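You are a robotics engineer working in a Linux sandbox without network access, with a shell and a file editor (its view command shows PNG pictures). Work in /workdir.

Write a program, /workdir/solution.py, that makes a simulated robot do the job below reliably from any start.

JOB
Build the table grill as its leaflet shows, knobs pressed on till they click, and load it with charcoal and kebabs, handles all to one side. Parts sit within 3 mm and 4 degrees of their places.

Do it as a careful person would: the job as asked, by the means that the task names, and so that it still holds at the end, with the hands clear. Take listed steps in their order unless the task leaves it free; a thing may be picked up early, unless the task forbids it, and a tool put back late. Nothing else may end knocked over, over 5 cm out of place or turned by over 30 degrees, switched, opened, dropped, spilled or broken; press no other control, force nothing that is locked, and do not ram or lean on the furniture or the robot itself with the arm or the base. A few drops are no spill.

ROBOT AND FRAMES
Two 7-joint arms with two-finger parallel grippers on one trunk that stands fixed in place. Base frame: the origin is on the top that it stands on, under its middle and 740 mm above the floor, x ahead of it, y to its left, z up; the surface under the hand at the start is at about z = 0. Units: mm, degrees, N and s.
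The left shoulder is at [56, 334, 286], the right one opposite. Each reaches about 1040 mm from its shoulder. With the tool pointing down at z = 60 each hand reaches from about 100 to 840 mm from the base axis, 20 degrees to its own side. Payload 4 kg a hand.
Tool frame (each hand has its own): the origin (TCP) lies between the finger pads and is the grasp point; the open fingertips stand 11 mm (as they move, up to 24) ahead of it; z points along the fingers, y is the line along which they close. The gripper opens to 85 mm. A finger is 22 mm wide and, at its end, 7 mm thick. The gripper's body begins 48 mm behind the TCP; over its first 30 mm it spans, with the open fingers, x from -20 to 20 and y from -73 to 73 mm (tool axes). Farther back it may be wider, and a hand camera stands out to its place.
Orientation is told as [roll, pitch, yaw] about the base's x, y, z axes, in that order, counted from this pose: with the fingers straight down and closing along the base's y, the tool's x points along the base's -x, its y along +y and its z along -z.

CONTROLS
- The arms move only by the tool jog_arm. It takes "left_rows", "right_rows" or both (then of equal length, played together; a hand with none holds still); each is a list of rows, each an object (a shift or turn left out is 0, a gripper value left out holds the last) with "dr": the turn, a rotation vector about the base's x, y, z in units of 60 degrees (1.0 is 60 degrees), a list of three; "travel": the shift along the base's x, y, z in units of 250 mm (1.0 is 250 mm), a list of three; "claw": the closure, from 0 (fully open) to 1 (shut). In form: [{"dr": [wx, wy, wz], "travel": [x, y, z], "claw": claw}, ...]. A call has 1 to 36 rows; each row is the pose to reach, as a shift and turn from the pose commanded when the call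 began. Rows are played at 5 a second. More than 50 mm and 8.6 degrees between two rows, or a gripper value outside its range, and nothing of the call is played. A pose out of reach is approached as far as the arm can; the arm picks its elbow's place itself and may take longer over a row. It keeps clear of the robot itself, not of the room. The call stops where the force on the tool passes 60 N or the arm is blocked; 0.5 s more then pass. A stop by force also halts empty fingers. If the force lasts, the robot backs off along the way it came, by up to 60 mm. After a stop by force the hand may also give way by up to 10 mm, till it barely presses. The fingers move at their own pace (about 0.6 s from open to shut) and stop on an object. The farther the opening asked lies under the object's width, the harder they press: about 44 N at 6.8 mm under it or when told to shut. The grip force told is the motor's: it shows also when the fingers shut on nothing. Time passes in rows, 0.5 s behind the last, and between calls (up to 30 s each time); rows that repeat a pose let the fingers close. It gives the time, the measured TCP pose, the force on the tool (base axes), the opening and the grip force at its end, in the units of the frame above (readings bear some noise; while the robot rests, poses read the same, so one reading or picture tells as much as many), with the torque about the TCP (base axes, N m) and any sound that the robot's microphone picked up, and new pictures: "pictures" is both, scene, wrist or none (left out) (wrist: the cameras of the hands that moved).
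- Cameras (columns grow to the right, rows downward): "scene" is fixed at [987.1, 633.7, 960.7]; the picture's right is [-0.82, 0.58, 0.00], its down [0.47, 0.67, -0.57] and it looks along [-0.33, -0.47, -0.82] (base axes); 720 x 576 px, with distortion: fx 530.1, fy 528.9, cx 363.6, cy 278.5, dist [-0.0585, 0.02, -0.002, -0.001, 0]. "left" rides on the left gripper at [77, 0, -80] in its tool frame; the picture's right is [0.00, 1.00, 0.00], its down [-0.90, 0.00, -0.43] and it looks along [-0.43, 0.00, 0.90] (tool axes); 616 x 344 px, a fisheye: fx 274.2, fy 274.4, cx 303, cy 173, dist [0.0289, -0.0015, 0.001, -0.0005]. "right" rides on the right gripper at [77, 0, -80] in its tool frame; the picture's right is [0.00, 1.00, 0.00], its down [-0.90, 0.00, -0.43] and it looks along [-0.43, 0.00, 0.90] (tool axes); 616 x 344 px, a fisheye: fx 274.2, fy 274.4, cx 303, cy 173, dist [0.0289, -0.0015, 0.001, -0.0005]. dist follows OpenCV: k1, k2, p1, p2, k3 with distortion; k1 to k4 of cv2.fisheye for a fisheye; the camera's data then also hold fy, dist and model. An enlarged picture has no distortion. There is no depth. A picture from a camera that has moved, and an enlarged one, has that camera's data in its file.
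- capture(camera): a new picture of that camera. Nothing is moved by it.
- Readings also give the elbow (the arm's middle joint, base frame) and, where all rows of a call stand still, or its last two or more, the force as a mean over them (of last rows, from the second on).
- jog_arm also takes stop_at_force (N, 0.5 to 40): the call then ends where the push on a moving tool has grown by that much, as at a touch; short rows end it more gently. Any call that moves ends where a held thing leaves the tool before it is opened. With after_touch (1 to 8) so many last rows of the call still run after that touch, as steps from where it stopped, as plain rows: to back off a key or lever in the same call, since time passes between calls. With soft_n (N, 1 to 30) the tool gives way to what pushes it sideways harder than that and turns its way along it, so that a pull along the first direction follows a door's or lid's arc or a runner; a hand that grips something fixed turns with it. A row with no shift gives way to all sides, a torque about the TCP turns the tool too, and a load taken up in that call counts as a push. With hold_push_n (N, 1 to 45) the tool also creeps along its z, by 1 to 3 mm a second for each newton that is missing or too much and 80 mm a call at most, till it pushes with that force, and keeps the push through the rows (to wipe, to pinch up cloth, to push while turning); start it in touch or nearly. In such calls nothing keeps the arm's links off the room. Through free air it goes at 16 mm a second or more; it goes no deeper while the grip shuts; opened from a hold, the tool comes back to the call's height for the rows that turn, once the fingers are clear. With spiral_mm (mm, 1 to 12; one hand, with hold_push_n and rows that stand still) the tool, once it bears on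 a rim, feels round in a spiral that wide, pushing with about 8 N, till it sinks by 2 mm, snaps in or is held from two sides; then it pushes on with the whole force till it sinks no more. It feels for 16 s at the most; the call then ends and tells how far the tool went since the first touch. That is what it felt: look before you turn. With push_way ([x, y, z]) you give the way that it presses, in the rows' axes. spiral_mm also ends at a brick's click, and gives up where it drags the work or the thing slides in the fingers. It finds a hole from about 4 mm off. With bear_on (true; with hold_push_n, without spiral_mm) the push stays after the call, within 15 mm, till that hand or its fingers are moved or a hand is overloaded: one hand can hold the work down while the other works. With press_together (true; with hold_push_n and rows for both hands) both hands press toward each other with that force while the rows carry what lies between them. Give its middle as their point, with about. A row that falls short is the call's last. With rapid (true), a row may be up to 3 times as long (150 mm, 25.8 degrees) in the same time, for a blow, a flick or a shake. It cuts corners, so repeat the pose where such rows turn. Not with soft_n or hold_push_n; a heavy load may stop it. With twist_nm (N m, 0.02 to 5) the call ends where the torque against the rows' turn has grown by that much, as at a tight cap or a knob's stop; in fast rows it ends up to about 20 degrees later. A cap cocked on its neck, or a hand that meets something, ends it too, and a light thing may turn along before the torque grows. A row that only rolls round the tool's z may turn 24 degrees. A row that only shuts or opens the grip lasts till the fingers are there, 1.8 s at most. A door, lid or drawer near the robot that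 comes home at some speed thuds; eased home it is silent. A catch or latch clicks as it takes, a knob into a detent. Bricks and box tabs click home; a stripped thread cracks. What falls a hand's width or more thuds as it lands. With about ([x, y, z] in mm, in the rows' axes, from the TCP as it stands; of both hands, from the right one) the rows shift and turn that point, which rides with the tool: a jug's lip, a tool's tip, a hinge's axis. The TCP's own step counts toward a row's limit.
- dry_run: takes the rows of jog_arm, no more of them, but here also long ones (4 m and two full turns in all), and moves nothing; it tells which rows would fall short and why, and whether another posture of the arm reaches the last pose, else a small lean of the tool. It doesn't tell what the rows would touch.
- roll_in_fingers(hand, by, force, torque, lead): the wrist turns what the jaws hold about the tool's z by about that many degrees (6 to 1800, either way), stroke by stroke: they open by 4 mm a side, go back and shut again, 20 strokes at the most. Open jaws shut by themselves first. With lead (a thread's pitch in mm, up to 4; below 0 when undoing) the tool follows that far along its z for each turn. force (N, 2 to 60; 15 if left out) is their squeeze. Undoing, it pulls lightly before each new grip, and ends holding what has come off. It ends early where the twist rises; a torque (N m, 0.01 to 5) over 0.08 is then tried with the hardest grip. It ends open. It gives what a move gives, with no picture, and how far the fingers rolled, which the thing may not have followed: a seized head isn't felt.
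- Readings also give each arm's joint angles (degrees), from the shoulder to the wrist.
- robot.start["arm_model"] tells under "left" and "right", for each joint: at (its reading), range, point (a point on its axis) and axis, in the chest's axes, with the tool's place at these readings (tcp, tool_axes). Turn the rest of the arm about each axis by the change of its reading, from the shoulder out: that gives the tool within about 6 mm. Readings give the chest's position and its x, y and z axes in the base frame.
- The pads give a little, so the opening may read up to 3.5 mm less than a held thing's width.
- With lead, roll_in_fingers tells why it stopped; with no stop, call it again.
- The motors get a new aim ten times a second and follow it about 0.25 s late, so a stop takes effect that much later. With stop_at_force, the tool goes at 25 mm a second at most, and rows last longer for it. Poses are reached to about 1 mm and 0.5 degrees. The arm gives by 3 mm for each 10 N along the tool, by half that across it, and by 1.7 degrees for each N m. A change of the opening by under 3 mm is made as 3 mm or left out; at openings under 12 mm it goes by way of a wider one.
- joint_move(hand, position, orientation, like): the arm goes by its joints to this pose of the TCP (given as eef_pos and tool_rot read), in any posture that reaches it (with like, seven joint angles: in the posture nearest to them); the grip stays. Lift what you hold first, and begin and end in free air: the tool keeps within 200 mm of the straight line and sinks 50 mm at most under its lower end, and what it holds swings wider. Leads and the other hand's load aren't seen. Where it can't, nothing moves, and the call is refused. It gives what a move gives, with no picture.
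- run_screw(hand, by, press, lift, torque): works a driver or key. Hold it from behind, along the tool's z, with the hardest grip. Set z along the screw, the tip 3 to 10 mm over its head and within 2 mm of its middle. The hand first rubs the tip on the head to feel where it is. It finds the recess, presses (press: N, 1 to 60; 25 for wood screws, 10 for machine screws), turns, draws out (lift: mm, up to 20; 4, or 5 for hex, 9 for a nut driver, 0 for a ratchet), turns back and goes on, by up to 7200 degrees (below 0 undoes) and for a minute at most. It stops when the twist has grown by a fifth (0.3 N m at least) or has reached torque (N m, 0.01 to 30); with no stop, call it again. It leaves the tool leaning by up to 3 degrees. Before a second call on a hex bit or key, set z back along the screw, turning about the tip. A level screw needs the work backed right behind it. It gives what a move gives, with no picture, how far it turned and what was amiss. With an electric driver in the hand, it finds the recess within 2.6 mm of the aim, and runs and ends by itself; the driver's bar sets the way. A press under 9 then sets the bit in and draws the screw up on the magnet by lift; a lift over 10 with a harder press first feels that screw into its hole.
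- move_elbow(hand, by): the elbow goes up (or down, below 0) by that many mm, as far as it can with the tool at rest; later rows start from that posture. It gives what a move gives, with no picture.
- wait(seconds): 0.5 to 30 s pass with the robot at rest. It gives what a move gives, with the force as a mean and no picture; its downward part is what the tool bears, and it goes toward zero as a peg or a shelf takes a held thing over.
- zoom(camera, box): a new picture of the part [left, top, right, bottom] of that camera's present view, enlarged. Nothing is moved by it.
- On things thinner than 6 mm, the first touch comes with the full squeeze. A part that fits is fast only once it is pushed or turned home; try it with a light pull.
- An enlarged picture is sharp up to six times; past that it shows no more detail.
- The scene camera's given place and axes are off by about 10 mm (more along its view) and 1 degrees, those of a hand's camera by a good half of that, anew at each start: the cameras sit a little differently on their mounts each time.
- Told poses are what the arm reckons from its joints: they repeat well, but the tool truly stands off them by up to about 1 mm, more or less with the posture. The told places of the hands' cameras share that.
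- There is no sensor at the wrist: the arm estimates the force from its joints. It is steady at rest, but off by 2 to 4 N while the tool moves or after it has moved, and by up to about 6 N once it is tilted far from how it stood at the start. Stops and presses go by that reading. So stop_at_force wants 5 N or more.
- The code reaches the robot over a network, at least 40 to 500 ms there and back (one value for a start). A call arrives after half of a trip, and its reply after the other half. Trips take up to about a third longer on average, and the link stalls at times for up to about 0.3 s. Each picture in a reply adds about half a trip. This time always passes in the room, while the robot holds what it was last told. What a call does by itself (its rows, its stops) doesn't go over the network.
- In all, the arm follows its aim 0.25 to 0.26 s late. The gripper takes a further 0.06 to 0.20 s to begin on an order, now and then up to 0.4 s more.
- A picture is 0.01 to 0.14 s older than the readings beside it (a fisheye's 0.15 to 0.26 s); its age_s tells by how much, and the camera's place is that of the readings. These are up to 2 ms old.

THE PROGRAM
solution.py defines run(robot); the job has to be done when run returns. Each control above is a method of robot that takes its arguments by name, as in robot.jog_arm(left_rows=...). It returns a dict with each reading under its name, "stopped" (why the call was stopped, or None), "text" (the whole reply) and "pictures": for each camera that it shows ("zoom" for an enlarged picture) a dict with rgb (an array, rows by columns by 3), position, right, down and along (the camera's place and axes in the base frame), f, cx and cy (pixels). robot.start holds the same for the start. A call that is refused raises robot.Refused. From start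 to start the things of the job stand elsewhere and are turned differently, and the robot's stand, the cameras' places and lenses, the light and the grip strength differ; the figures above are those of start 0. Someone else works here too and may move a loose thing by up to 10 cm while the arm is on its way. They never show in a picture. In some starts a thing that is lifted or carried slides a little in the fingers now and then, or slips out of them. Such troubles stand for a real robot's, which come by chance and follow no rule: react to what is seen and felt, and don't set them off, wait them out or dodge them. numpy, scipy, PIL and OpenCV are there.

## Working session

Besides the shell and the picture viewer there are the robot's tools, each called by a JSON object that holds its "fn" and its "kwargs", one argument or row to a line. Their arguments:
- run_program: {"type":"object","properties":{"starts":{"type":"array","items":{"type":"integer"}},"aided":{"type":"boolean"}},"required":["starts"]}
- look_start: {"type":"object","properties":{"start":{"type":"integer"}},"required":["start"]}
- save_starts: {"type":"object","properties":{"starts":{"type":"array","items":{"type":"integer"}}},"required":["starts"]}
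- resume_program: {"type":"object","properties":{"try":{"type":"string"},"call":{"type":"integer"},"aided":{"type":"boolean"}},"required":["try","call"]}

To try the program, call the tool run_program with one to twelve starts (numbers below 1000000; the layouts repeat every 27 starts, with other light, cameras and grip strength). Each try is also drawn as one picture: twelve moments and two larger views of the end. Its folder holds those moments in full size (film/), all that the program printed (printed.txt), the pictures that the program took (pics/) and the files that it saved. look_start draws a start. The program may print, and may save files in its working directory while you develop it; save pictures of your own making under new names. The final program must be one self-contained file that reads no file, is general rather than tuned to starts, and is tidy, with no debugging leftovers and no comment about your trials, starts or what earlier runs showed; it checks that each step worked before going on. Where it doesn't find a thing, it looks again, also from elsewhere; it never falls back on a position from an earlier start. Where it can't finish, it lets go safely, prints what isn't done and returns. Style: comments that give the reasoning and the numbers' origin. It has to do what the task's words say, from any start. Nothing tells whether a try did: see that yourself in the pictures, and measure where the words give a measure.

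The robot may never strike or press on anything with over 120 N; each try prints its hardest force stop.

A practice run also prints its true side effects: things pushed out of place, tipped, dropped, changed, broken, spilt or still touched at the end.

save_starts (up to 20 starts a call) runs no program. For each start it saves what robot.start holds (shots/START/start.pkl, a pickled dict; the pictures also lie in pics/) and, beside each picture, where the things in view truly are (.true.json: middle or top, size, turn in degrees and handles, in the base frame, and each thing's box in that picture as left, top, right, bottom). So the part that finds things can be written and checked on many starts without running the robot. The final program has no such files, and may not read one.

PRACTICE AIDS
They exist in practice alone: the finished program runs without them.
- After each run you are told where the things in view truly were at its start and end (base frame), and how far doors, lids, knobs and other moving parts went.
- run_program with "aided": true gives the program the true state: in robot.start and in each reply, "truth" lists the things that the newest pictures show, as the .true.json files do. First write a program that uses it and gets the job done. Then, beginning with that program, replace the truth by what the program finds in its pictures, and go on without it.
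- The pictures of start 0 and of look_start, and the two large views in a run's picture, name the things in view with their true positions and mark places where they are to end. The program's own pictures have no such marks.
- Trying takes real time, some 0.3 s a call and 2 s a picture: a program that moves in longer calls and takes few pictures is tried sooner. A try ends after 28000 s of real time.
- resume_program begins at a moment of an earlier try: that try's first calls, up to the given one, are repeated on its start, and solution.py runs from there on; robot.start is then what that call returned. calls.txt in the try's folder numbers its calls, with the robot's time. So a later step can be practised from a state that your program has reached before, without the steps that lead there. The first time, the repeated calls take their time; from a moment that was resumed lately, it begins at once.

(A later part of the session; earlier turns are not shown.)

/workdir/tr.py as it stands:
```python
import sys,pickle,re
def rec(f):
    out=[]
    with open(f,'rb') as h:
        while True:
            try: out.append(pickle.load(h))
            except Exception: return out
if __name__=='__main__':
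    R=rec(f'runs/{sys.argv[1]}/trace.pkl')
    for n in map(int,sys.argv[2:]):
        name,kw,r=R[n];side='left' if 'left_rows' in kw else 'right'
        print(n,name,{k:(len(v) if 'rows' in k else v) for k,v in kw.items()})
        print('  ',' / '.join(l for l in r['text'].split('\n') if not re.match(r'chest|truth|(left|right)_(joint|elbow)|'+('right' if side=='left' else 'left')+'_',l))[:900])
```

```bash
cd /workdir && cat src/i_plan.py src/j_job.py
```

```text
# ----------------------------------------------------------------------------
# Planning: which hand takes which part, by which grip, to which seat.
# ----------------------------------------------------------------------------
# The leaflet's steps in their order, with each part's seat in the frame's axes.
# The grate stands in the pan, the briquettes lie across the grate, and a
# skewer lies in a notch of each long wall.
SEATS = {
    "pan": [pose(z=PLATE_TOP)],
    "grate": [pose(z=32)],
    "long wall": [pose(0, s * PIN_Y, PLATE_TOP) for s in (-1, 1)],
    "short wall": [pose(s * PIN_X, 0, PLATE_TOP, 90) for s in (-1, 1)],
    "knob": [pose(a * PIN_X, b * PIN_Y, POST_TOP) for a in (-1, 1) for b in (-1, 1)],
    "briquette": [pose(u, 0, 42.5, 90) for u in (-84, -42, 0, 42, 84)],
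    "kebab": [pose(u, 0, PLATE_TOP + WALL_HEIGHT - NOTCH_DEPTH - 10, 90) for u in NOTCHES],
}
HOVER = 60.0  # above a grip: the fingers are clear of the part, and the camera sees it


def turns(kind):
    """The turns about the vertical after which a part is the same."""
    return [pose(yaw=a) for a in range(0, 360, {"knob": 30, "kebab": 360}.get(kind, 180))]


def clear_of_grill(kind, seat):
    """How far above its seat a part is clear of the pins, or of the knobs on them."""
    return PIN_TOP + (20 if kind in ("briquette", "kebab") else 12) - seat[2, 3]


class Grip:
    """The tool's pose in a part's frame. The pads close on the spot (x, y), between the
    heights low and top, leaning about their closing line so that they still lie flat."""

    def __init__(self, spot, yaw, lean, low, top, width, opening, parting, shut=0.0, doubt=0.0):
        self.width, self.opening, self.parting, self.shut = width, opening, parting, shut
        self.cost = doubt + (lean / 30) ** 2
        axes, a = pose(yaw=yaw) @ DOWN @ turn(y=lean), np.radians(abs(lean))
        # The pads' corners are rounded by 4.9 mm; the lower one comes to the height low.
        height = low + (tips_ahead(width) - 4.9) * np.cos(a) + (PAD_HALF - 4.9) * np.sin(a) + 4.9
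        middle = (low + top) / 2
        self.tool = shifted(axes, np.array([*spot, middle]) - (height - middle) / np.cos(a) * axes[:3, 2])

    def suits(self, shape):
        """Whether the open gripper and its camera stay off the part itself."""
        points = apply(self.tool, np.r_[gripper(self.opening).points, CAMERA_HOUSING.points])
        return shape.distance(points, 10).min() > 1


def grips(spot, yaws, *sizes, **doubt):
    return [Grip(spot, yaw, lean, *sizes, **doubt) for yaw in yaws for lean in range(-36, 37, 6)]


def rim_grips(half_width, *sizes):
    """A tray is held by the middle of its long rim, or off the middle if that is crowded."""
    return [grip for x in (0, -60, 60) for grip in grips((x, half_width), (0, 180), *sizes, doubt=abs(x) / 20)]


# Low, top, the part's width, the opening to take it and the opening to let it go.
GRIPS = {
    "pan": rim_grips(47.2, 6, 20, 1.6, 22, 14),
    "grate": rim_grips(46.5, 12, 26, 3, 22, 15),
    "long wall": grips((0, 0), (0,), 68, 90, 3, 22, 15),
    "short wall": grips((0, 0), (0,), 68, 90, 3, 22, 15),
    "knob": grips((0, 0), (0,), 3, 18, 25, 42, 37),
    "briquette": grips((0, 0), (90,), 13, 28, 54, 72, 59),  # the walls leave room for 59 only
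    # From about 30 N on a kebab is squashed, even by its handle, and under 9 N it droops.
    # The jaws press it with 3.5 N for each mm that the opening lies under its width.
    "kebab": [grip for x in (100, 110) for grip in grips((x, 0), (0, 180), 3, 18, 14, 32, 22, 8.5, doubt=x / 10 - 10)],
}
# Across, a briquette is held by two edges only, which serves to bring it nearer.
SPARE_GRIPS = {"briquette": [grip for x in (0, -13, 13)
                             for grip in grips((x, 0), (0,), 4, 24, 33, 50, 45, doubt=1 + abs(x) / 10)]}


class Option:
    """One end of a move: a part or a seat, the symmetric turn it is taken in, and its cost."""

    def __init__(self, cost, item, turned):
        self.cost, self.item, self.turned = cost, item, turned


class Move:
    def __init__(self, hand, grip, pick, place):
        self.hand, self.grip, self.pick, self.place = hand, grip, pick, place
        idle = apart(hand.pose, PARKED[hand.side])[0] < 20
        self.cost = grip.cost + pick.cost + place.cost + 0.4 * idle


def cheapest(options):
    return min((o for o in options if o and o.cost < np.inf), key=lambda o: o.cost, default=None)


class Planner:
    """Options are tabled by way of holding, that is by (hand, grip)."""

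    def __init__(self, bench, kind):
        self.bench, self.kind = bench, kind
        self.ways = list(itertools.product(bench.hands, GRIPS[kind]))

    @staticmethod
    def cost(room, T, gap, rise):
        """How hard a tool pose is, with a straight rise from it; infinite if it can't be had."""
        strain, clearance = max(room.hand.strain(T), room.hand.strain(raised(T, rise))), np.inf
        for z in (0, 15, 35, 60, 130):
            if strain > 1 or (clearance := min(clearance, room.clearance(raised(T, z), gap))) < 0.5:
                return np.inf
        # The hand's camera should see what is between the fingertips.
        blind = room.solids.hide(apply(T, [(0, 0, 10)]), (T @ MOUNT)[:3, 3])[0]
        return 2 * strain ** 2 + 4 / (clearance + 1) + 1.5 * blind

    def picks(self, ways, parts, *gone):
        rooms = {(hand, part): self.bench.room(hand, part, *gone) for hand in self.bench.hands for part in parts}
        return {(hand, grip): cheapest(
            Option(self.cost(rooms[hand, part], part.pose @ turned @ grip.tool, self.bench.opening(grip, part), HOVER),
                   part, turned)
            for part in parts for turned in turns(self.kind)) for hand, grip in ways if grip.suits(SHAPES[self.kind])}

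    def places(self, ways, base, seat, rise, *gone):
        rooms = {hand: self.bench.room(hand, *gone) for hand in self.bench.hands}
        return {(hand, grip): cheapest(
            Option(self.cost(rooms[hand], base @ seat @ turned @ grip.tool, grip.parting, rise), seat, turned)
            for turned in turns(self.kind)) for hand, grip in ways}

    def on_frame(self, ways, seat, parts):
        return self.places(ways, self.bench.frame.pose, seat, clear_of_grill(self.kind, seat), *parts)

    @staticmethod
    def join(picks, places):
        return cheapest(Move(*way, picks[way], place) for way, place in places.items() if place and picks.get(way))

    def direct(self, parts, seats):
        """For each seat the cheapest move of one of the parts there, or None."""
        picks = self.picks(self.ways, parts)
        return [self.join(picks, self.on_frame([w for w in picks if picks[w]], seat, parts)) for seat in seats]

    def by_way_of_table(self, parts, seat):
        """A move to a spot that another part has left, from which a part can go on to a seat."""
        picks = self.picks(self.ways + list(itertools.product(self.bench.hands, SPARE_GRIPS.get(self.kind, []))), parts)
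        onward, moves = self.on_frame(self.ways, seat, parts), []
        for spot, yaw in itertools.product(self.bench.vacated, range(0, 180, 30)):
            there = Part(self.kind, pose(*spot, 0, yaw))
            if self.bench.room(self.bench.hands[0]).solids.distance(apply(there.pose, there.shape.points)).min() > 8:
                first = self.join(picks, self.places([w for w in picks if picks[w]], np.eye(4), there.pose, HOVER))
                second = first and self.join(self.picks([w for w in onward if onward[w]], [there]), onward)
                if second:
                    first.cost += second.cost
                    moves.append(first)
        return cheapest(moves)


# ----------------------------------------------------------------------------
# The job.
# ----------------------------------------------------------------------------
def sits_in(part, place):
    """The job allows 3 mm and 4 degrees; the rest is left for the measuring. A part's
    height is measured less well, and only tells whether it rests on something else."""
    shift = (part.pose - place)[:3, 3]
    return np.hypot(*shift[:2]) < 2.3 and abs(shift[2]) < 3 and apart(part.pose, place)[1] < 3.2


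class Job:
    def __init__(self, robot):
        self.bench = Bench(robot)
        self.survey = Survey(self.bench)
        self.seats = dict(SEATS)

    def free_seats(self, kind):
        return [s for s in self.seats[kind] if not any(p.seat is s for p in self.bench.parts)]

    # --- measuring ---
    def close_pictures(self, hand, part, place):
        """The hand's picture of a part and the grill round its place, and the scene camera's."""
        frame = self.bench.frame
        margin = 45 if part.kind == "briquette" else 25  # so that the nearest walls show
        x, y, z = part.corners(place).T
        near = box((x.min() - margin, x.max() + margin), (y.min() - margin, y.max() + margin), (z.min(), POST_TOP))
        return [self.bench.picture(hand, np.r_[part.corners(), apply(frame.pose, near)]),
                self.bench.picture(None, np.r_[part.corners(), frame.corners()])]

    def measure(self, pictures, part, shift, angle, pivot):
        """Fit a part and the frame together, in a hand's picture and the scene camera's.

        The part may be off by shift and angle about the pose pivot. Returns its pose,
        or None if it isn't there."""
        bench, frame = self.bench, self.bench.frame
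        # Seen from above, the walls hide most of the frame, and their tops stand in for it.
        marks = [(frame, frame.shape)] + [(p, p.shape.above(60)) for p in bench.parts if p.seat is not None
                                          and "wall" in p.kind and part.kind in ("briquette", "kebab")]
        within = inverse(pivot) @ part.pose
        for spread in (1.0, 0.3):
            unknowns = Unknowns()
            frame_move = unknowns.add(np.array([2, 2, 0.6]) * spread, np.array([0.1, 0.1, 0.5]) * spread)
            part_move = unknowns.add(np.array(shift) * spread, np.array(angle) * spread)
            errors = [lambda x: np.eye(4), unknowns.add(1.5, 0)]
            sights = []
            for picture, error in zip(pictures, errors):
                sights.append(seen_by(picture, part.shape, lambda x: pivot @ part_move(x) @ within,
                                      bench.screens(part), error))
                sights += [seen_by(picture, shape, lambda x, T=inverse(frame.pose) @ mark.pose:
                                   frame.pose @ frame_move(x) @ T, bench.screens(mark), error) for mark, shape in marks]
            fit = Fit(sights, unknowns.sigma, 3000)
            of_part = sights[::len(marks) + 1]
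            if fit.support_of([s for s in sights if s not in of_part]) < 0.5:
                raise Trouble("the frame isn't where it was")
            if fit.support_of(of_part) < 0.5:
                return None
            bench.move_frame(frame.pose @ frame_move(fit.x))
            pivot = pivot @ part_move(fit.x)
            part.pose = pivot @ within
        return part.pose

    # --- picking ---
    def locate(self, hand, part):
        """Fit a part that lies before the hand. Returns how far its corners were off."""
        before, picture = part.corners(), self.bench.picture(hand, part.corners())
        spin = 0 if part.kind == "knob" else np.degrees(4 / LOOKS[part.kind].half[0])
        T, fit = fit_shape(part.shape, part.pose, [picture], self.bench.screens(part), (4, 4, 0.7), (0, 0, spin))
        if fit.count < 8:
            return 0.0  # hidden from here; the grip will tell
        if fit.support < 0.6 or fit.support_across() < 0.35:
            raise Trouble(f"a {part.kind} isn't where it was")
        part.pose = raised(T, part.pose[2, 3] - T[2, 3])
        return np.linalg.norm(part.corners() - before, axis=1).max()

    def pick(self, hand, grip, part):
        bench, opening = self.bench, self.bench.opening(grip, part)
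        bench.go(hand, raised(part.pose @ grip.tool, HOVER), opening)
        # A part that is far off may have been caught on the move, and is looked at again.
        if not any(self.locate(hand, part) < 6 for _ in range(3)):
            raise Trouble(f"a {part.kind} doesn't lie still")
        at = part.pose @ grip.tool
        if not hand.play([raised(at, HOVER - 10), at, at], stop_at_force=TOUCH):
            raise Trouble(f"the fingers met something over a {part.kind}")
        if self.locate(hand, part) > 5:
            raise Trouble(f"a {part.kind} has moved from between the fingers")
        hand.set_gap(grip.shut)
        if not hand.grips(grip.width):
            hand.set_gap(opening)
            raise Trouble(f"the fingers missed a {part.kind}")
        if part.kind not in LIES_AT and not bench.on_grill(part):
            bench.vacated.append(part.pose[:2, 3])
        part.home, part.grip = part.pose, grip
        hand.load, hand.hold = part, inverse(grip.tool)

    # --- placing ---
    def let_go(self, hand, grip, rise):
        hand.load = None
        hand.set_gap(grip.parting)
        if not hand.travel([raised(hand.pose, rise)]):
            raise Trouble("the hand didn't come free")

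    def set_aside(self, hand, grip, place):
        part, at = hand.load, place @ inverse(hand.hold)
        self.bench.go(hand, raised(at, HOVER))
        hand.feel_down(raised(at, 1))
        self.let_go(hand, grip, HOVER)
        part.pose = place

    def lower_onto_seat(self, hand, place, rise, aside):
        """Aim a held part at its place, or a little aside of it, and lower it. False if it stops short."""
        bench, part = self.bench, hand.load
        bench.go(hand, raised(bench.frame.pose @ place @ inverse(hand.hold), rise))
        # The pads fix a part across them; along them it can slide and swivel.
        pictures = self.close_pictures(hand, part, place)
        if all(self.measure(pictures, part, (3 * k, 0.4, 3 * k), (1.0, 4 * k, 0.7), hand.pose) is None for k in (1, 3)):
            raise Trouble(f"a {part.kind} is no longer in the fingers as it was")
        hand.hold = inverse(hand.pose) @ part.pose
        at = bench.frame.pose @ place @ inverse(hand.hold) @ pose(*aside)
        hand.travel([raised(at, rise - 5)])
        for _ in range(2):  # a part that is stopped by a mouth's edge often slips in with that stop
            hand.feel_down(raised(at, -1))
            # On the plate, the lowest thing to catch on is a rail, 3 mm high. A knob rests that
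            # high on its catch, and coal and skewers are caught by 8 mm or more.
            if hand.pose[2, 3] - at[2, 3] < (6 if part.kind in ("knob", "briquette", "kebab") else 2.8):
                return True
        return False

    def press_home(self, hand, knob):
        """Press a knob till it clicks, with the shut fingertips; in the grip it would slide."""
        hand.set_gap(0)
        tips = apply(hand.pose, np.vstack(pads(0)))
        lowest = tips[tips[:, 2] < tips[:, 2].min() + 1].mean(0)
        at = shifted(hand.pose, apply(knob.pose, (0, 0, knob.shape.corners[:, 2].max())) - lowest)
        hand.travel([raised(at, 8)])
        hand.play([raised(at, -6)], stop_at_force=TOUCH)
        for push in (35, 45):  # a push fit takes up to 45 N
            if "snap" not in hand.heard:
                hand.play([hand.aim] * 8, hold_push_n=push, push_way=[0, 0, -1])
        clicked = "snap" in hand.heard
        hand.travel([raised(hand.pose, HOVER)])
        return clicked

    def check(self, pictures, part, seat, place):
        """Measure a part that was let go, and note whether it sits in its place."""
        part.seat, spin = None, 0 if part.kind == "knob" else 2
        if self.measure(pictures, part, (1.5, 1.5, 1), (1.5, 1, spin), part.pose) is None:
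            raise Trouble(f"a {part.kind} isn't in its place")
        if sits_in(part, self.bench.frame.pose @ place):
            part.seat, part.place = seat, place

    def seat(self, hand, grip, seat, place):
        bench, part = self.bench, hand.load
        rise = clear_of_grill(part.kind, seat)
        # The aim is least sure along the tool's x, which the hand's camera sees foreshortened.
        if not any(self.lower_onto_seat(hand, place, rise, aside)
                   for aside in ((0, 0), (1.1, 0), (-1.1, 0), (0, 0), (0, 1), (0, -1))):
            raise Trouble(f"a {part.kind} doesn't go into its place")
        self.let_go(hand, grip, 30 if part.kind == "knob" else HOVER)
        part.pose = bench.frame.pose @ place
        if part.kind == "knob" and not self.press_home(hand, part):
            raise Trouble("a knob doesn't click")
        self.check(self.close_pictures(hand, part, place), part, seat, place)

    # --- the steps ---
    def choose_handle_side(self):
        """The handles may point to either side; take the one that the arms manage better."""
        planner, kebabs = Planner(self.bench, "kebab"), self.bench.all("kebab")
        self.seats["kebab"] = min(([seat @ pose(yaw=yaw) for seat in SEATS["kebab"]] for yaw in (0, 180)),
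                                  key=lambda seats: sum(m.cost if m else 20 for m in planner.direct(kebabs, seats)))

    def next_move(self, kind):
        loose = [p for p in self.bench.all(kind) if p.seat is None]
        if not loose:
            raise Trouble(f"a {kind} isn't to be seen")
        if kind == "kebab" and len(self.free_seats(kind)) == len(NOTCHES):
            self.choose_handle_side()
        planner, seats = Planner(self.bench, kind), self.free_seats(kind)
        # A part that lies astray on the grill would be in the others' way.
        for part in filter(self.bench.on_grill, loose):
            loose = [part]
            seats = [min(self.free_seats(kind), key=lambda s: apart(self.bench.frame.pose @ s, part.pose)[0])]
        # The hardest seat gets the first choice of parts.
        move = max(filter(None, planner.direct(loose, seats)), key=lambda m: m.cost, default=None)
        direct = move is not None
        move = move or planner.by_way_of_table(loose, seats[0])
        if move is None:
            raise Trouble(f"no hand can bring a {kind} to its place")
        part = move.pick.item
        part.pose = part.pose @ move.pick.turned
        self.pick(move.hand, move.grip, part)
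        if direct:
            self.seat(move.hand, move.grip, move.place.item, move.place.item @ move.place.turned)
        else:
            self.set_aside(move.hand, move.grip, move.place.item @ move.place.turned)

    def empty_hands(self):
        for hand in self.bench.hands:
            part = hand.load
            if part and hand.grips(part.grip.width):
                self.set_aside(hand, part.grip, part.home)
            hand.load = None

    def steps_left(self):
        return [kind for kind in SEATS if self.free_seats(kind)]

    def work(self):
        troubles, lost = 0, False
        while self.steps_left() and troubles < 6:
            try:
                if not self.survey.done:
                    self.survey.first_look()
                elif lost:
                    self.empty_hands()
                    self.survey.look_again()
                lost = False
                self.next_move(self.steps_left()[0])
            except (Trouble, self.bench.hands[0].robot.Refused) as trouble:
                print("Trouble:", trouble)
                troubles, lost = troubles + 1, True
        self.bench.park(*self.bench.hands)
        print("Not done:", self.steps_left())


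def run(robot):
    Job(robot).work()
```

```bash
cd /workdir && cat dev/log.py dev/trace.py; cat mock.py; cat t22.py t23.py t27.py t28.py; cat st.py lg.sh resume.sh; ls runs | tail -40; df -h /workdir | tail -1
```

```text
# ---- development only: logs what the program does ----
import time as _t
_L=open('dev.log','w') if __name__!='dv' else None
def _log(*a):
    n=globals().get('REC');s='%3d'%n.n if n else ''
    print(s,*a,file=_L,flush=True)
_FITS=[]
def _wrap(cls,name,before=None,after=None):
    f=getattr(cls,name)
    def g(*a,**k):
        if before: before(*a,**k)
        try: r=f(*a,**k)
        except Trouble as e:
            if not hasattr(e,'told'): e.told=1;_log('TROUBLE in',name,e,_sup() if _FITS else '',_FITS and '%.2f'%_FITS[-1].support_across());_shot('trouble')
            raise
        if after: after(r,*a,**k)
        return r
    setattr(cls,name,g)
def _p(T): return '[%.1f %.1f %.1f | %.1f %.1f]'%(*T[:3,3],yaw_of(T),tilt_of(T))
def _f(v): return '['+' '.join('%.1f'%x for x in v)+']'
def _shot(tag):
    if not _FITS or not _FITS[-1].sights: return
    out={}
    for s in _FITS[-1].sights:
        im=out.setdefault(id(s.picture),(255*(np.clip(s.picture.smooth[:,:,::-1],0,255)/255.)**.7).astype(np.uint8).copy())
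        for p,h in zip(s.pixels,getattr(s,'hits',np.zeros(len(s.pixels)))): cv2.circle(im,tuple(np.round(p*16).astype(int)),16,(0,255,0) if h else (0,0,255),-1,cv2.LINE_AA,4)
    ims=list(out.values())[:3];H=max(i.shape[0] for i in ims)
    import os;os.makedirs('fits',exist_ok=True)
    cv2.imwrite('fits/%04d_%s.jpg'%(REC.n,tag),np.hstack([np.pad(i,((0,H-i.shape[0]),(0,0),(0,0))) for i in ims]))
_wrap(Fit,'__init__',after=lambda r,s,*a,**k:(_FITS.clear(),_FITS.append(s)))
def _sup(): return ' '.join('%.2f/%d'%(_FITS[-1].support_of([s]),s.outline.sum()) for s in _FITS[-1].sights)
def _play(r,h,poses,gap=None,**o):
    if o or not r or h.heard or gap in (0,12.5):
        _log('   play',h.side[0],o and list(o.values()),'stop=%s'%str(h.stopped)[:70] if not r else '',h.heard,'err',_f(h.pose[:3,3]-poses[-1][:3,3]),'F',_f(h.force),'M',_f(np.array(REC.last[h.side+'_ft_torque'])*10),'gap',h.gap,'G %.0f'%h.squeeze)
_wrap(Hand,'play',after=_play)
_wrap(Hand,'take_posture',after=lambda r,h,a:_log('   posture',_f(np.degrees(a)),'->',_f(np.degrees(h.angles))))
_wrap(Hand,'swing_elbow',lambda h,p:_S.update(e=h.elbow.copy(),f=h.elbow_fault(h.angles,p),T=h.pose),lambda r,h,p:_log('   swing',h.side,_f(_S['e']),'->',_f(h.elbow),'fault %.0f -> %.0f'%(_S['f'],h.elbow_fault(h.angles,p)),'tool',_f(difference(_S['T'],h.pose))))
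def _rd(r,h,reply):
    import re
    m=re.findall(r'.*leant.*',reply.get('text',''))
    if m: _log('   LEANT',m,_f(h.elbow))
_wrap(Hand,'read',after=_rd)
_wrap(Bench,'drive',after=lambda r,b,h,T,g:apart(h.pose,T)[0]>2 and _log('   drive missed',_f(h.pose[:3,3]-T[:3,3])))
_wrap(Survey,'find',after=lambda r,s,k,c,p,*a,**kw:_log('find',k,' '.join(('+' if q in s.bench.parts else '')+'%.2f/%.2f'%q.rating+(_f([*q.pose[:3,3],yaw_of(q.pose)]) if q in s.bench.parts else '') for _,q in sorted(s.rated,key=lambda r:-r[0])[:c+1])))
_wrap(Survey,'find_leaflet',after=lambda r,s,*a:_log('leaflet',[_p(p.pose) for p in s.bench.all('leaflet')]))
_wrap(Survey,'calibrate',after=lambda r,s:_log('calibrated',_p(s.bench.frame.pose),[_f(difference(np.eye(4),c.correction)) for c in [h.camera for h in s.bench.hands]+[s.bench.scene]]))
_S={}
def _b4pick(j,h,g,p): _S['T']=p.pose.copy();_log('PICK',p.kind,h.side,_p(p.pose),'lean %.0f'%tilt_of(g.tool),'w',g.width,'cpu %.0f'%_t.process_time())
_wrap(Job,'pick',_b4pick,lambda r,j,h,g,p:(_log('   picked; moved',_f(difference(_S['T'],p.pose)),_sup()),_shot('pick')))
def _b4m(j,pics,p,*a): _S['T']=p.pose.copy();_S['F']=j.bench.frame.pose.copy();_S['piv']=a[2].copy()
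def _true_off(p,place):
    tr=REC.last.get('truth',[]);fr=[t for t in tr if 'frame' in t['name']]
    c=p.corners().mean(0);near=[t for t in tr if np.linalg.norm(t['centre']-c)<12 and p.kind.split()[0][:4] in t['name']]
    if not fr or not near: return ''
    f=pose(*fr[0]['centre'][:2],0,fr[0]['yaw']+180*(abs(wrap(fr[0]['yaw']-yaw_of(_S['J'].bench.frame.pose)))>90));d=apply(inverse(f),near[0]['centre'])-p.corners(place).mean(0)
    return 'TRUE '+_f(d)+' (meas '+_f(apply(inverse(_S['J'].bench.frame.pose),c)-p.corners(place).mean(0))+') tilt %s'%near[0].get('tilt')
def _am(r,j,pics,p,*a):
    F=j.bench.frame.pose;h=[h for h in j.bench.hands if h.load is p];_S['J']=j
    _log('   measure',('in hand '+_f(difference(_S['piv'],p.pose@inverse(_S['T'])@_S['piv']))+' F '+_f(h[0].force)) if h else 'SEATED '+_f(difference(F@_S['place'],p.pose))+' '+_true_off(p,_S['place']),'frame',_f(difference(_S['F'],F)[[0,1,2,5]]),_sup(),'LOST' if r is None else '');_shot('held' if h else 'seated')
_wrap(Job,'check',lambda j,pics,p,s,pl:_S.update(place=pl))
_wrap(Job,'measure',_b4m,_am)
def _al(r,j,h,p): _log('   locate %.1f'%r,_f(difference(_S['L'],p.pose)[[0,1,5]]),_sup(),'across %.2f'%_FITS[-1].support_across())
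_wrap(Job,'locate',lambda j,h,p:_S.update(L=p.pose.copy()),_al)
_TR=[]
def _truth(r):
    for t in r.get('truth',[]):
        v=np.r_[t['centre'],t['yaw'] or 0,t.get('tilt') or 0]
        if not any(n==t['name'] and np.abs(v-o).max()<2.5 for n,o in _TR):
            _TR.append((t['name'],v))
            if REC.n>45: _log('      ~',t['name'],_f(v))
_wrap(Job,'next_move');_wrap(Survey,'first_look')
_wrap(Job,'set_aside',lambda j,h,g,p:_log('   aside',_p(p)))
_wrap(Job,'seat',lambda j,h,g,s,p:_log('   to',_p(p)))

_ch=calibrate_hand
def calibrate_hand(c,*a):
    c0=c.correction;r=_ch(c,*a);_log('hand',c.name,_f(c0[:3,3]),_f(difference(np.eye(4),c.correction)),' '.join('%.2f'%s.hits.mean() for s in r[1].sights),_p(r[0]));return r
# ---- development only: records every call; can replay an earlier record first ----
import pickle as _pk, time as _tm, os as _os
np.set_printoptions(precision=2,suppress=True,linewidth=170)
def _pack(r):
    r=dict(r)
    if 'pictures' in r: r['pictures']={k:{**p,'rgb':cv2.imencode('.png',np.ascontiguousarray(p['rgb']),[cv2.IMWRITE_PNG_COMPRESSION,1])[1]} for k,p in r['pictures'].items()}
    return r
def _unpack(r):
    r=dict(r)
    if 'pictures' in r: r['pictures']={k:{**p,'rgb':cv2.imdecode(p['rgb'],1)} for k,p in r['pictures'].items()}
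    return r
def _records(f):
    out=[]
    with open(f,'rb') as h:
        while True:
            try: out.append(_pk.load(h))
            except Exception: return out
class EndOfRecord(BaseException): pass
class Recorder:
    def __init__(s,robot,old=None,upto=0,write=True):
        s.robot=robot;s.n=0;s.old=_records(old)[:upto+1] if old else []
        s.Refused=robot.Refused if robot else type('Refused',(Exception,),{})
        s.f=open('trace.pkl','wb') if write else None
        s.start=_unpack(s.old[0][2]) if s.old else robot.start
        s.last=s.start;s._put('start',{},s.start)
    def _put(s,name,kw,r):
        if s.f: _pk.dump((name,kw,_pack(r)),s.f);s.f.flush()
    def __getattr__(s,name):
        def call(**kw):
            s.n+=1
            if s.n<len(s.old):
                if s.old[s.n][0]!=name: raise EndOfRecord(f'call {s.n}: {name} but recorded {s.old[s.n][0]}')
                kw,r=s.old[s.n][1],_unpack(s.old[s.n][2])
            elif s.robot is None: raise EndOfRecord(f'call {s.n}: {name} {str(kw)[:200]}')
            else: r=getattr(s.robot,name)(**kw)
            s._put(name,kw,r);s.last=r
            if '_truth' in globals(): _truth(r)
            return r
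        return call
REPLAY=None
_run=run
def run(robot):
    global REC
    REC=Recorder(robot,*(REPLAY or ()))
    t=_tm.time()
    try: _run(REC)
    finally: print('real %.0f s, cpu %.0f s, %d calls'%(_tm.time()-t,_tm.process_time(),REC.n))
# runs solution.py offline against a recorded trace (replays as long as the calls agree)
import sys,os,runpy
run=os.path.abspath(sys.argv[1]);os.makedirs('/tmp/mock',exist_ok=True);sol=os.path.abspath('solution.py');os.chdir('/tmp/mock')
g={'__name__':'m'};exec(compile(open(sol).read(),sol,'exec'),g)
g['REC']=g['Recorder'](None,run+'/trace.pkl',int(sys.argv[2]) if len(sys.argv)>2 else 99999,False)
try: g['_run'](g['REC'])
except g['EndOfRecord'] as e: print('end of record',e)
from dv import *
class B(Bench):
    def __init__(s,L,R,sc): s.hands=[L,R];s.scene=sc;s.parts=[]
if __name__=='__main__':
 for n in map(int,sys.argv[1:]):
    L,R,sc,LOG,T=calibrated(n)
    pics=[p for t,p in LOG if t in('survey','scenet')]
    b=B(L,R,sc);s=Survey(b);t0=time.time()
    def rep(k):
        tr=[P for kk,P in T if kk==k];o=''
        for r,p in sorted(s.rated,key=lambda r:-r[0])[:COUNTS.get(k,1)+3]:
            d=[(np.hypot(*(p.pose-P)[:2,3]),wrap(yaw_of(p.pose)-yaw_of(P),360 if k=='kebab' else 180)) for P in tr];d=min(d) if d else (99,0)
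            o+=' %s%.2f/%.2f%s'%('+' if p in b.parts else '',*p.rating,'[%.0f,%.0f]'%d if d[0]<12 else '')
        print(k,n,o)
    s.find('frame',1,pics);rep('frame')
    sc.lens.robot=__import__('t20').start(n)[2].lens.robot;s.find_leaflet([sc.lens]+[p for t,p in LOG if t=='scene'],pics[:-1]);print('leaf',n,['%d %.2f %s'%(a,b,T[:2,3].round()) for a,b,T in sorted(s.rated,key=lambda r:-r[0])[:3]],round(time.time()-t0));l=b.all('leaflet')[0];print('leaflet',n,l.pose[:3,3],yaw_of(l.pose).round(1))
    for k,c in COUNTS.items(): s.find(k,c,pics);rep(k)
    print('time',n,round(time.time()-t0,1))
    pickle.dump([(p.kind,p.pose) for p in b.parts],open(f'dev/layout{n}.pkl','wb'))
from dv import *
from t20 import start,Rb
def bench(n):
    r=Rb();r.start=pickle.load(open(f'shots/{n}/start.pkl','rb'));b=Bench(r)
    if os.path.exists(f'dev/layout{n}.pkl'): b.parts=[Part(k,T) for k,T in pickle.load(open(f'dev/layout{n}.pkl','rb'))]
    else:
        th={}
        for f in glob.glob(f'shots/{n}/pics/*.true.json'):
            for t in json.load(open(f))['things']:
                if kind_of(t['name']): th[tuple(t['centre'])]=true_pose(t)
        b.parts=[Part(k,T) for k,T in th.values()]
        Survey(b).find_leaflet([b.scene.lens],[])
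    Survey(b).find_holders()
    return b
if __name__=='__main__':
  for n in map(int,sys.argv[1:]):
    b=bench(n);t0=time.time();o=''
    for kind,seats in SEATS.items():
        seats=list(seats);o+=' | '+kind[:2];pl=Planner(b,kind)
        if kind=='knob' and not b.all('knob'):
            for s in seats: p=Part('knob',b.frame.pose@s);p.seat=s;b.parts.append(p)
            continue
        if kind=='kebab':
            loose=b.all(kind)
            seats=min(([s@pose(yaw=a) for s in seats] for a in (0,180)),key=lambda ss:sum(m.cost if m else 20 for m in pl.direct(loose,ss)))
        while seats:
            loose=[p for p in b.all(kind) if p.seat is None]
            if not loose: break
            ms=[m for m in pl.direct(loose,seats) if m]
            if not ms:
                m=pl.by_way_of_table(loose,seats[0])
                if not m: o+=' NONE'+str([(p.pose[:2,3].round(),round(yaw_of(p.pose))) for p in loose]).replace('array','');break
                o+=' (%s%.1f)'%(m.hand.side[0],m.cost);m.pick.item.pose=m.place.item;continue
            m=max(ms,key=lambda m:m.cost);p=m.pick.item
            o+=' %s%.1f'%(m.hand.side[0],m.cost)
            if p.pose[2,3]<2: b.vacated.append(p.pose[:2,3])
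            p.pose=b.frame.pose@m.place.item;p.seat=m.place.item;seats=[s for s in seats if s is not p.seat]
    print(n,'%.0fs'%(time.time()-t0),o,flush=True)
from t23 import *
def fake(b,log):
    def travel(h,poses,gap=None):
        path=[h.aim]
        for T in poses: path+=straight(path[-1],T)
        for T in path[1:]:
            h.angles=h.joints.step(h.angles,T);log['ey']=min(log.get('ey',0),h.joints.forward(h.angles)[2][1]);log['j6']=max(log.get('j6',0),abs(np.degrees(h.angles[5])));log['j7']=max(log.get('j7',0),abs(np.degrees(h.angles[6])));log['z']=max(log.get('z',0),T[2,3])
        h.pose=h.aim=poses[-1];h.elbow=h.joints.forward(h.angles)[2];h.roll=180+h.roll_sense*np.degrees(h.angles[6])
        if gap is not None: h.gap=gap
        if h.load: h.load.pose=h.pose@h.hold
        return True
    def swing(h,poses):
        options=[h.joints.swung(h.angles,by) for by in (0,40,-40,80,-80,120,-120,170,-170)]
        h.angles=min(options,key=lambda a:h.elbow_fault(a,poses[1:]));log['sw']=log.get('sw',0)+1
        log['fault']=max(log.get('fault',0),h.elbow_fault(h.angles,poses[1:]))
    Hand.travel=travel;Hand.swing_elbow=swing
    r0=Bench.__dict__.get('route0') or Bench.route;Bench.route0=r0
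    def route(b,h,end,gap):
        a,c=r0(b,h,end,gap);room=b.room(h,berth=15,wall=Solids());load=apply(h.hold,h.load.shape.points[::3]) if h.load else None
        top=max(T[2,3] for T in c)
        cl=min([25]+[room.clearance(T,max(gap,h.gap),load) for T in c if np.linalg.norm((T-end)[:2,3])>3])
        if cl<8: log.setdefault('tight',[]).append((h.side[0],h.load and h.load.kind,round(cl),h.aim[:3,3].round().tolist(),end[:3,3].round().tolist(),round(top)))
        return a,c
    Bench.route=route
def sim(n):
    b=bench(n);t0=time.time();o='';log={};fake(b,log)
    for h in b.hands:
        if h.angles[1]<0: h.angles=wrap(h.angles*[1,-1,1,1,1,1,1]+[np.pi,0,np.pi,0,0,0,0],2*np.pi)
    b.park(*b.hands)
    for kind,seats in SEATS.items():
        seats=list(seats);o+=' | '+kind[:2];pl=Planner(b,kind)
        if kind=='knob' and not b.all('knob'):
            for s in seats: p=Part('knob',b.frame.pose@s);p.seat=s;b.parts.append(p)
            continue
        if kind=='kebab':
            loose=b.all(kind)
            seats=min(([s@pose(yaw=a) for s in seats] for a in (0,180)),key=lambda ss:sum(m.cost if m else 20 for m in pl.direct(loose,ss)))
        while seats:
            loose=[p for p in b.all(kind) if p.seat is None]
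            if not loose: break
            ms=[m for m in pl.direct(loose,seats) if m]
            m=max(ms,key=lambda m:m.cost) if ms else pl.by_way_of_table(loose,seats[0])
            if not m: o+=' NONE'+str([(p.pose[:2,3].round(),round(yaw_of(p.pose))) for p in loose]).replace('array','');break
            o+=(' %s%.1f' if ms else ' (%s%.1f)')%(m.hand.side[0],m.cost);p=m.pick.item;h=m.hand
            p.pose=p.pose@m.pick.turned;at=p.pose@m.grip.tool
            b.go(h,raised(at,HOVER),m.grip.opening);h.travel([at],m.grip.width);h.load,h.hold=p,inverse(m.grip.tool)
            if p.pose[2,3]<2: b.vacated.append(p.pose[:2,3])
            at=(b.frame.pose if ms else np.eye(4))@m.place.item@m.place.turned@m.grip.tool
            b.go(h,raised(at,clear_of_grill(kind,m.place.item) if ms else HOVER));h.travel([at]);h.load=None;h.travel([raised(at,HOVER)],m.grip.parting)
            if ms: p.seat=m.place.item;seats=[s for s in seats if s is not p.seat]
    b.park(*b.hands)
    print(n,'%.0fs'%(time.time()-t0),o,'\n     ',{k:(round(v) if np.isscalar(v) else v) for k,v in log.items()},flush=True)
if __name__=='__main__':
    for n in map(int,sys.argv[1:]): sim(n)
from t27 import *
import t27
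f0=t27.fake
def fk(b,log):
    f0(b,log);tr=Hand.travel;sw=Hand.swing_elbow
    def travel(h,poses,gap=None):
        log['ey']=log['j6']=log['j7']=0;a=h.aim;e0=h.elbow;q0=np.degrees(h.angles).round();r=tr(h,poses,gap)
        if log['ey']<min(-345,e0[1]-4) or log['j6']>115.5 or log['j7']>165: print('   ',h.side,{k:round(log[k]) for k in('ey','j6','j7')},e0.round(),a[:3,3].round(),round(yaw_of(a@DOWN)),round(tilt_of(a)),'->',poses[-1][:3,3].round(),round(yaw_of(poses[-1]@DOWN)),round(tilt_of(poses[-1])),'top',round(max(T[2,3] for T in poses)),h.elbow.round(),q0)
        return r
    def swing(h,poses):
        log['fault']=0;sw(h,poses)
        if log['fault']>25: print('   fault',h.side,round(log['fault']),h.aim[:3,3].round(),round(yaw_of(h.aim@DOWN)),'->',poses[-1][:3,3].round(),round(yaw_of(poses[-1]@DOWN)))
    Hand.travel=travel;Hand.swing_elbow=swing
t27.fake=fk
for n in map(int,sys.argv[1:]): sim(n)
import sys,re,numpy as np,collections
# statistics of the dev logs
for run in sys.argv[1:]:
    kind=None;o=[];tries=0
    for l in open(f'runs/{run}/dev.log'):
        m=re.search(r'PICK (\w+( wall)?)',l)
        if m: kind=m.group(1);tries=0
        m=re.search(r'in hand \[(.*?)\]',l)
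        if m:
            v=np.array(m.group(1).split(),float);tries+=1
            if np.abs(v[:3]).max()>2.6 or np.abs(v[3:]).max()>2.5: o.append(f'{l.split()[0]} {kind} slid {v}')
            if tries==2: o.append(f'{l.split()[0]} {kind} retry')
        m=re.search(r'SEATED \[(.*?)\]',l)
        if m:
            v=np.array(m.group(1).split(),float)
            if np.hypot(*v[:2])>1.8 or abs(v[2])>2.2 or np.linalg.norm(v[3:])>2.4: o.append(f'{l.split()[0]} {kind} seated {v}')
        m=re.search(r'locate ([\d.]+)',l)
        if m and float(m.group(1))>5: o.append(f'{l.split()[0]} {kind} locate {m.group(1)}')
        if 'TROUBLE' in l or 'LEANT' in l or 'drive missed' in l: o.append(l.strip()[:110])
    print(run,'; '.join(o))
#!/bin/bash
# lg.sh RUN FROM TO : compact log
awk -v a=$2 -v b=$3 '$1>=a && $1<=b' runs/$1/dev.log | grep -v "picked;\|play . {}\|find [lskbgp]" | sed 's/stop=stopped in row/STOP/; s/ (.* hand): the force on the tool changed by as mu.*  err/ err/; s/  */ /g' | cut -c1-${4:-190}
#!/bin/bash
# resume.sh RUN CALL : build a solution that replays the recorded calls, then goes on live
python build.py dev/log.py dev/trace.py && sed -i "s#^REPLAY=None#REPLAY=('/workdir/runs/$1/trace.pkl',$2)#" solution.py
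009_start0
010_start0
011_start0
012_start0
013_start0
013_start1
014_start0
014_start1
015_start0
015_start1
016_start0
016_start1
016_start2
016_start3
017_start10
017_start11
017_start4
017_start5
017_start6
017_start7
017_start8
017_start9
018_start12
018_start13
018_start14
018_start15
018_start16
018_start17
018_start18
018_start19
018_start7
018_start8
019_start11
019_start13
019_start16
019_start7
020_start12
021_start12
022_start12
023_start12
/dev/vda        252G  6.3G   75G   8% /
```

```bash
cd /workdir && cat t31.py; python t31.py 018_start8 018_start14 018_start15 018_start17 018_start18 018_start19 2>&1 | cut -c1-220 | head -60; for s in 13 15 16 17; do python st.py 018_start$s | cut -c1-700; done; cat dv.py | head -80
```

```text
from tr import rec
import sys,numpy as np
for run in sys.argv[1:]:
    R=rec(f'runs/{run}/trace.pkl')
    for n,(name,kw,r) in enumerate(R):
        if r.get('stopped') and 'left the tool' in str(r['stopped']):
            side='left' if 'left_rows' in kw else 'right'
            p=R[n-1][2]
            print(run,n,side,r['stopped'][:20],len(kw[side+'_rows']),'from',p[side+'_eef_pos'],'at',r[side+'_eef_pos'],'dt %.1f'%(r['t']-p['t']),'gap',p[side+'_finger_gap'],r[side+'_finger_gap'],'G',r[side+'_grasp_force'],r.get('heard'),[round(q['travel'][2]*250) for q in kw[side+'_rows'][:7]])
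018_start8 104 right stopped in row 13 (r 27 from [457.5, -169.7, 102.9] at [475.1, -48.8, 242.9] dt 3.5 gap 2.8 0.0 G 32.3 None [47, 93, 140, 140, 140, 140, 140]
018_start14 157 left stopped in row 5 (le 19 from [701.8, 125.7, 27.1] at [698.7, 128.2, 166.8] dt 1.9 gap 24.8 0.0 G 29.7 thud [47, 93, 140, 140, 140, 140, 140]
018_start14 182 left stopped in row 4 (le 15 from [416.9, -54.3, 26.9] at [416.6, -53.4, 168.0] dt 1.3 gap 24.8 0.0 G 29.0 None [47, 93, 140, 140, 140, 140, 140]
018_start15 72 left stopped in row 5 (le 15 from [505.3, 382.3, 36.5] at [506.3, 380.6, 157.2] dt 1.5 gap 2.8 0.0 G 24.0 None [40, 80, 120, 120, 121, 123, 124]
018_start15 345 right stopped in row 14 (r 20 from [693.8, -102.1, 31.9] at [516.6, 80.7, 172.1] dt 3.6 gap 13.6 11.5 G 0.1 None [47, 93, 140, 140, 140, 140, 140]
018_start17 58 right stopped in row 4 (ri 17 from [668.6, -238.5, 31.6] at [668.4, -238.6, 151.9] dt 1.5 gap 2.8 0.0 G 34.7 None [40, 80, 120, 120, 121, 122, 123]
018_start17 149 right stopped in row 4 (ri 36 from [601.5, -232.4, 103.3] at [601.1, -232.5, 242.6] dt 1.8 gap 2.8 0.0 G 34.7 None [47, 93, 140, 140, 140, 140, 140]
Traceback (most recent call last):
  File "/workdir/t31.py", line 9, in <module>
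    print(run,n,side,r['stopped'][:20],len(kw[side+'_rows']),'from',p[side+'_eef_pos'],'at',r[side+'_eef_pos'],'dt %.1f'%(r['t']-p['t']),'gap',p[side+'_finger_gap'],r[side+'_finger_gap'],'G',r[side+'_grasp_force'],r.get(
                                                                    ~^^^^^^^^^^^^^^^^^
KeyError: 'left_eef_pos'
018_start13 321    drive missed [1.2 -0.6 11.2]; 323 kebab slid [ 1.7 -0.1 -3.5  0.1 -0.3  0.1]; 327 TROUBLE in drive the left arm was stopped: stopped in row 6 (left hand): the held thing left the tool; the; 352    drive missed [2.6 -0.7 16.5]; 358 TROUBLE in drive the left arm was stopped: stopped in row 6 (left hand): the held thing left the tool; the; 361    drive missed [1.3 -0.7 2.4]; 379 TROUBLE in locate a kebab isn't where it was 0.59/94 0.46; 405 TROUBLE in locate a kebab isn't where it was 0.56/95 0.54; 429 kebab locate 8.1; 429 TROUBLE in pick a kebab has moved from between the fingers 0.70/73 0.75; 451 kebab locate 6.3; 456 TROUBLE in pick the fingers missed a kebab 0.67/67 0.57
018_start15 52 pan locate 6.5; 72 TROUBLE in drive the left arm was stopped: stopped in row 5 (left hand): the held thing left the tool; the ; 99 grate slid [ 1.9 -0.6  3.3 -1.4  0.2 -0. ]; 128 long wall slid [ 1.4  0.3  6.7  0.2 -0.5 -0.1]; 318    drive missed [0.8 -0.4 11.9]; 320 kebab retry; 320 TROUBLE in seat a kebab is no longer in the fingers as it was 0.47/64 0.94/93 0.97/31 0.35/113 0.84/304 1.; 321    drive missed [-0.6 0.7 -11.5]; 345 TROUBLE in drive the right arm was stopped: stopped in row 14 (right hand): the held thing left the tool; ; 373    drive missed [5.8 -8.9 24.7]; 375 kebab retry; 375 TROUBLE in seat a kebab is no longer in the fingers as it was 0.26/96 0.65/78 0.64/2
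018_start16 328 TROUBLE in drive the left arm was stopped: stopped in row 1 (left hand): the held thing left the tool; the; 357 TROUBLE in drive the left arm was stopped: stopped in row 13 (left hand): the held thing left the tool; th; 378 kebab locate 10.8; 381 TROUBLE in locate a kebab isn't where it was 0.59/81 0.58; 404 kebab locate 7.3; 409 TROUBLE in pick the fingers missed a kebab 0.67/81 0.62; 430 kebab locate 9.0; 435 TROUBLE in pick the fingers missed a kebab 0.65/82 0.62; 460 TROUBLE in drive the left arm was stopped: stopped in row 9 (left hand): the held thing left the tool; the
018_start17 58 TROUBLE in drive the right arm was stopped: stopped in row 4 (right hand): the held thing left the tool; th; 137 long wall slid [ 0.8  0.1  5.1  0.3 -0.2  0.1]; 149 TROUBLE in drive the right arm was stopped: stopped in row 4 (right hand): the held thing left the tool; t; 382 TROUBLE in pick the fingers missed a kebab 1.00/87 1.00; 409 TROUBLE in pick the fingers missed a kebab 0.73/86 0.86; 434 TROUBLE in pick the fingers missed a kebab 0.72/86 0.86; 459 TROUBLE in pick the fingers missed a kebab 0.72/87 0.86
from dev import *
import glob,time,os,sys
def src(which='abcdefghijklmnop',g=None):
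    for p in sorted(glob.glob('src/*.py')):
        if p[4] in which: exec(compile(open(p).read(),p,'exec'),globals())
src()
def run(robot): pass
exec(open('dev/trace.py').read())
def bgr(im,gam=.75): return (255*(np.clip(im[:,:,::-1],0,255)/255.)**gam).astype(np.uint8)
def draw(sights,k=1,gam=.7):
    out={}
    for s in sights:
        if id(s.picture) not in out:
            out[id(s.picture)]=cv2.resize(bgr(s.picture.smooth,gam),None,fx=k,fy=k,interpolation=cv2.INTER_CUBIC)
        im=out[id(s.picture)]
        for p,h in zip(s.pixels,getattr(s,'hits',np.ones(len(s.pixels)))):
            cv2.circle(im,tuple(np.round(((p+.5)*k-.5)*16).astype(int)),16,(0,255,0) if h else (0,0,255),-1,cv2.LINE_AA,4)
    return list(out.values())
def survey(n):
    import io,contextlib
    g=dict(globals());exec(open('dev/x2.py').read(),g)
    rec=Recorder(None,f'runs/008_start{n}/trace.pkl',999,False)
    with contextlib.redirect_stdout(io.StringIO()): L,R,sc=g['run'](rec)
    truth=json.load(open(f'shots/{n}/pics/000_scene.true.json'))['things']
    return L,R,sc,g['LOG'],truth
STARTS=[3,7,8,13,15,19,22,23,24,26]
def kind_of(name):
    for k,w in (('frame','frame'),('pan','pan'),('grate','grate'),('long wall','long'),('short wall','short'),('briquette','briq'),('kebab','kebab')):
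        if w in name: return k
def true_pose(t):
    k=kind_of(t['name']);x,y,_=t['centre'];z=t['foot_top_z'][0]
    if k=='kebab': return k,pose(x,y,z,t['yaw']-90)@pose(-19.5)
    if k=='briquette': return k,pose(x,y,z,t['yaw']+90)
    return k,pose(x,y,z,t['yaw'])
def calibrated(n):
    L,R,sc,LOG,truth=survey(n)
    c=pickle.load(open('calib.pkl','rb'))[n]
    L.camera.correction,R.camera.correction,sc.correction=c[:3]
    return L,R,sc,LOG,[true_pose(t) for t in truth if kind_of(t['name'])]
```

```bash
cd /workdir && for r in runs/016_* runs/017_* runs/018_*; do n=$(basename $r); grep -H "TROUBLE" $r/dev.log | grep -v kebab | sed "s#runs/##; s#/dev.log##" | cut -c1-130 | head -5; done; cat tr.py | head -30
```

```text
016_start1: 56 TROUBLE in locate a pan isn't where it was 0.11/109 0.13
016_start2:113 TROUBLE in drive the right arm was stopped: stopped in row 36 (right hand): the arm was blocked (upper arm on somet
016_start2:136 TROUBLE in drive the right arm was stopped: out of reach 0.93/42 1.00/40 1.00/40 1.00/40 0.96
016_start2:157 TROUBLE in drive the right arm was stopped: stopped in row 26 (right hand): the arm was blocked (upper arm on somet
016_start2:239 TROUBLE in locate a knob isn't where it was 0.00/40 0.08
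017_start6:220 TROUBLE in seat a knob doesn't go into its place 0.63/27 0.96/141 0.86/29 0.87/392 0.89
017_start8: 73 TROUBLE in locate a grate isn't where it was 0.23/82 0.60
017_start8:112 TROUBLE in drive the left arm was stopped: stopped in row 4 (left hand): the held thing left the tool; the commande
017_start8:254 TROUBLE in drive the right arm was stopped: stopped in row 7 (right hand): the held thing left the tool; the comman
017_start8:276 TROUBLE in next_move a knob isn't to be seen 0.30/43 0.00/58 0.54/102 0.24
017_start8:295 TROUBLE in next_move a knob isn't to be seen 1.00/85 1.00/102 1.00/86 1.00/94 0.99
018_start12:129 TROUBLE in check a short wall isn't in its place 0.15/34 0.95/208 0.88/24 0.90/403 0.90
018_start12:190 TROUBLE in seat a short wall doesn't go into its place 0.98/129 0.87/188 0.98/103 0.84/483 0.86
018_start12:255 TROUBLE in seat a short wall doesn't go into its place 0.98/128 0.85/186 0.98/102 0.84/483 0.86
018_start12:283 TROUBLE in locate a short wall isn't where it was 0.38/137 0.49
018_start12:305 TROUBLE in locate a short wall isn't where it was 0.47/136 0.47
018_start13:327 TROUBLE in drive the left arm was stopped: stopped in row 6 (left hand): the held thing left the tool; the command
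018_start13:358 TROUBLE in drive the left arm was stopped: stopped in row 6 (left hand): the held thing left the tool; the command
018_start14:157 TROUBLE in drive the left arm was stopped: stopped in row 5 (left hand): the held thing left the tool; the command
018_start14:182 TROUBLE in drive the left arm was stopped: stopped in row 4 (left hand): the held thing left the tool; the command
018_start14:242 TROUBLE in locate a knob isn't where it was 0.42/40 0.63
018_start14:266 TROUBLE in locate a knob isn't where it was 0.35/40 0.61
018_start14:288 TROUBLE in locate a knob isn't where it was 0.33/40 0.59
018_start15: 72 TROUBLE in drive the left arm was stopped: stopped in row 5 (left hand): the held thing left the tool; the command
018_start15:345 TROUBLE in drive the right arm was stopped: stopped in row 14 (right hand): the held thing left the tool; the comm
018_start16:328 TROUBLE in drive the left arm was stopped: stopped in row 1 (left hand): the held thing left the tool; the command
018_start16:357 TROUBLE in drive the left arm was stopped: stopped in row 13 (left hand): the held thing left the tool; the comman
018_start16:460 TROUBLE in drive the left arm was stopped: stopped in row 9 (left hand): the held thing left the tool; the command
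018_start17: 58 TROUBLE in drive the right arm was stopped: stopped in row 4 (right hand): the held thing left the tool; the comma
018_start17:149 TROUBLE in drive the right arm was stopped: stopped in row 4 (right hand): the held thing left the tool; the comma
018_start18: 58 TROUBLE in drive the right arm was stopped: stopped in row 4 (right hand): the held thing left the tool; the comma
018_start18: 84 TROUBLE in drive the right arm was stopped: stopped in row 6 (right hand): the held thing left the tool; the comma
018_start18:131 TROUBLE in measure the frame isn't where it was 0.95/81 0.82/170 0.97/136 0.32/574 0.45
018_start18:158 TROUBLE in next_move a grate isn't to be seen 0.28/32 0.25/40 0.25/40 0.23/40 0.35
018_start18:177 TROUBLE in next_move a grate isn't to be seen 1.00/40 0.82/40 1.00/40 1.00/40 0.93
018_start19: 59 TROUBLE in drive the right arm was stopped: stopped in row 5 (right hand): the held thing left the tool; the comma
018_start19: 79 TROUBLE in next_move no hand can bring a pan to its place 0.72/40 0.95/40 0.75/40 0.78/40 0.89
018_start19: 98 TROUBLE in next_move no hand can bring a pan to its place 1.00/42 0.95/40 0.93/40 0.95/40 0.97
018_start19:119 TROUBLE in next_move no hand can bring a pan to its place 0.79/42 0.97/40 1.00/40 1.00/40 0.87
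018_start19:138 TROUBLE in next_move no hand can bring a pan to its place 0.97/40 0.72/40 0.90/40 1.00/40 0.95
018_start7:147 TROUBLE in locate a knob isn't where it was 0.00/42 0.08
018_start8:104 TROUBLE in drive the right arm was stopped: stopped in row 13 (right hand): the held thing left the tool; the comma
018_start8:124 TROUBLE in next_move a long wall isn't to be seen 1.00/42 1.00/40 1.00/40 1.00/40 0.97
018_start8:143 TROUBLE in next_move a long wall isn't to be seen 0.95/42 1.00/40 1.00/40 1.00/40 0.99
018_start8:164 TROUBLE in next_move a long wall isn't to be seen 1.00/40 1.00/40 0.95/40 1.00/40 0.93
018_start8:183 TROUBLE in next_move a long wall isn't to be seen 1.00/40 1.00/40 1.00/40 1.00/40 0.97
import sys,pickle,re
def rec(f):
    out=[]
    with open(f,'rb') as h:
        while True:
            try: out.append(pickle.load(h))
            except Exception: return out
if __name__=='__main__':
    R=rec(f'runs/{sys.argv[1]}/trace.pkl')
    for n in map(int,sys.argv[2:]):
        name,kw,r=R[n];side='left' if 'left_rows' in kw else 'right'
        print(n,name,{k:(len(v) if 'rows' in k else v) for k,v in kw.items()})
        print('  ',' / '.join(l for l in r['text'].split('\n') if not re.match(r'chest|truth|(left|right)_(joint|elbow)|'+('right' if side=='left' else 'left')+'_',l))[:900])
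```

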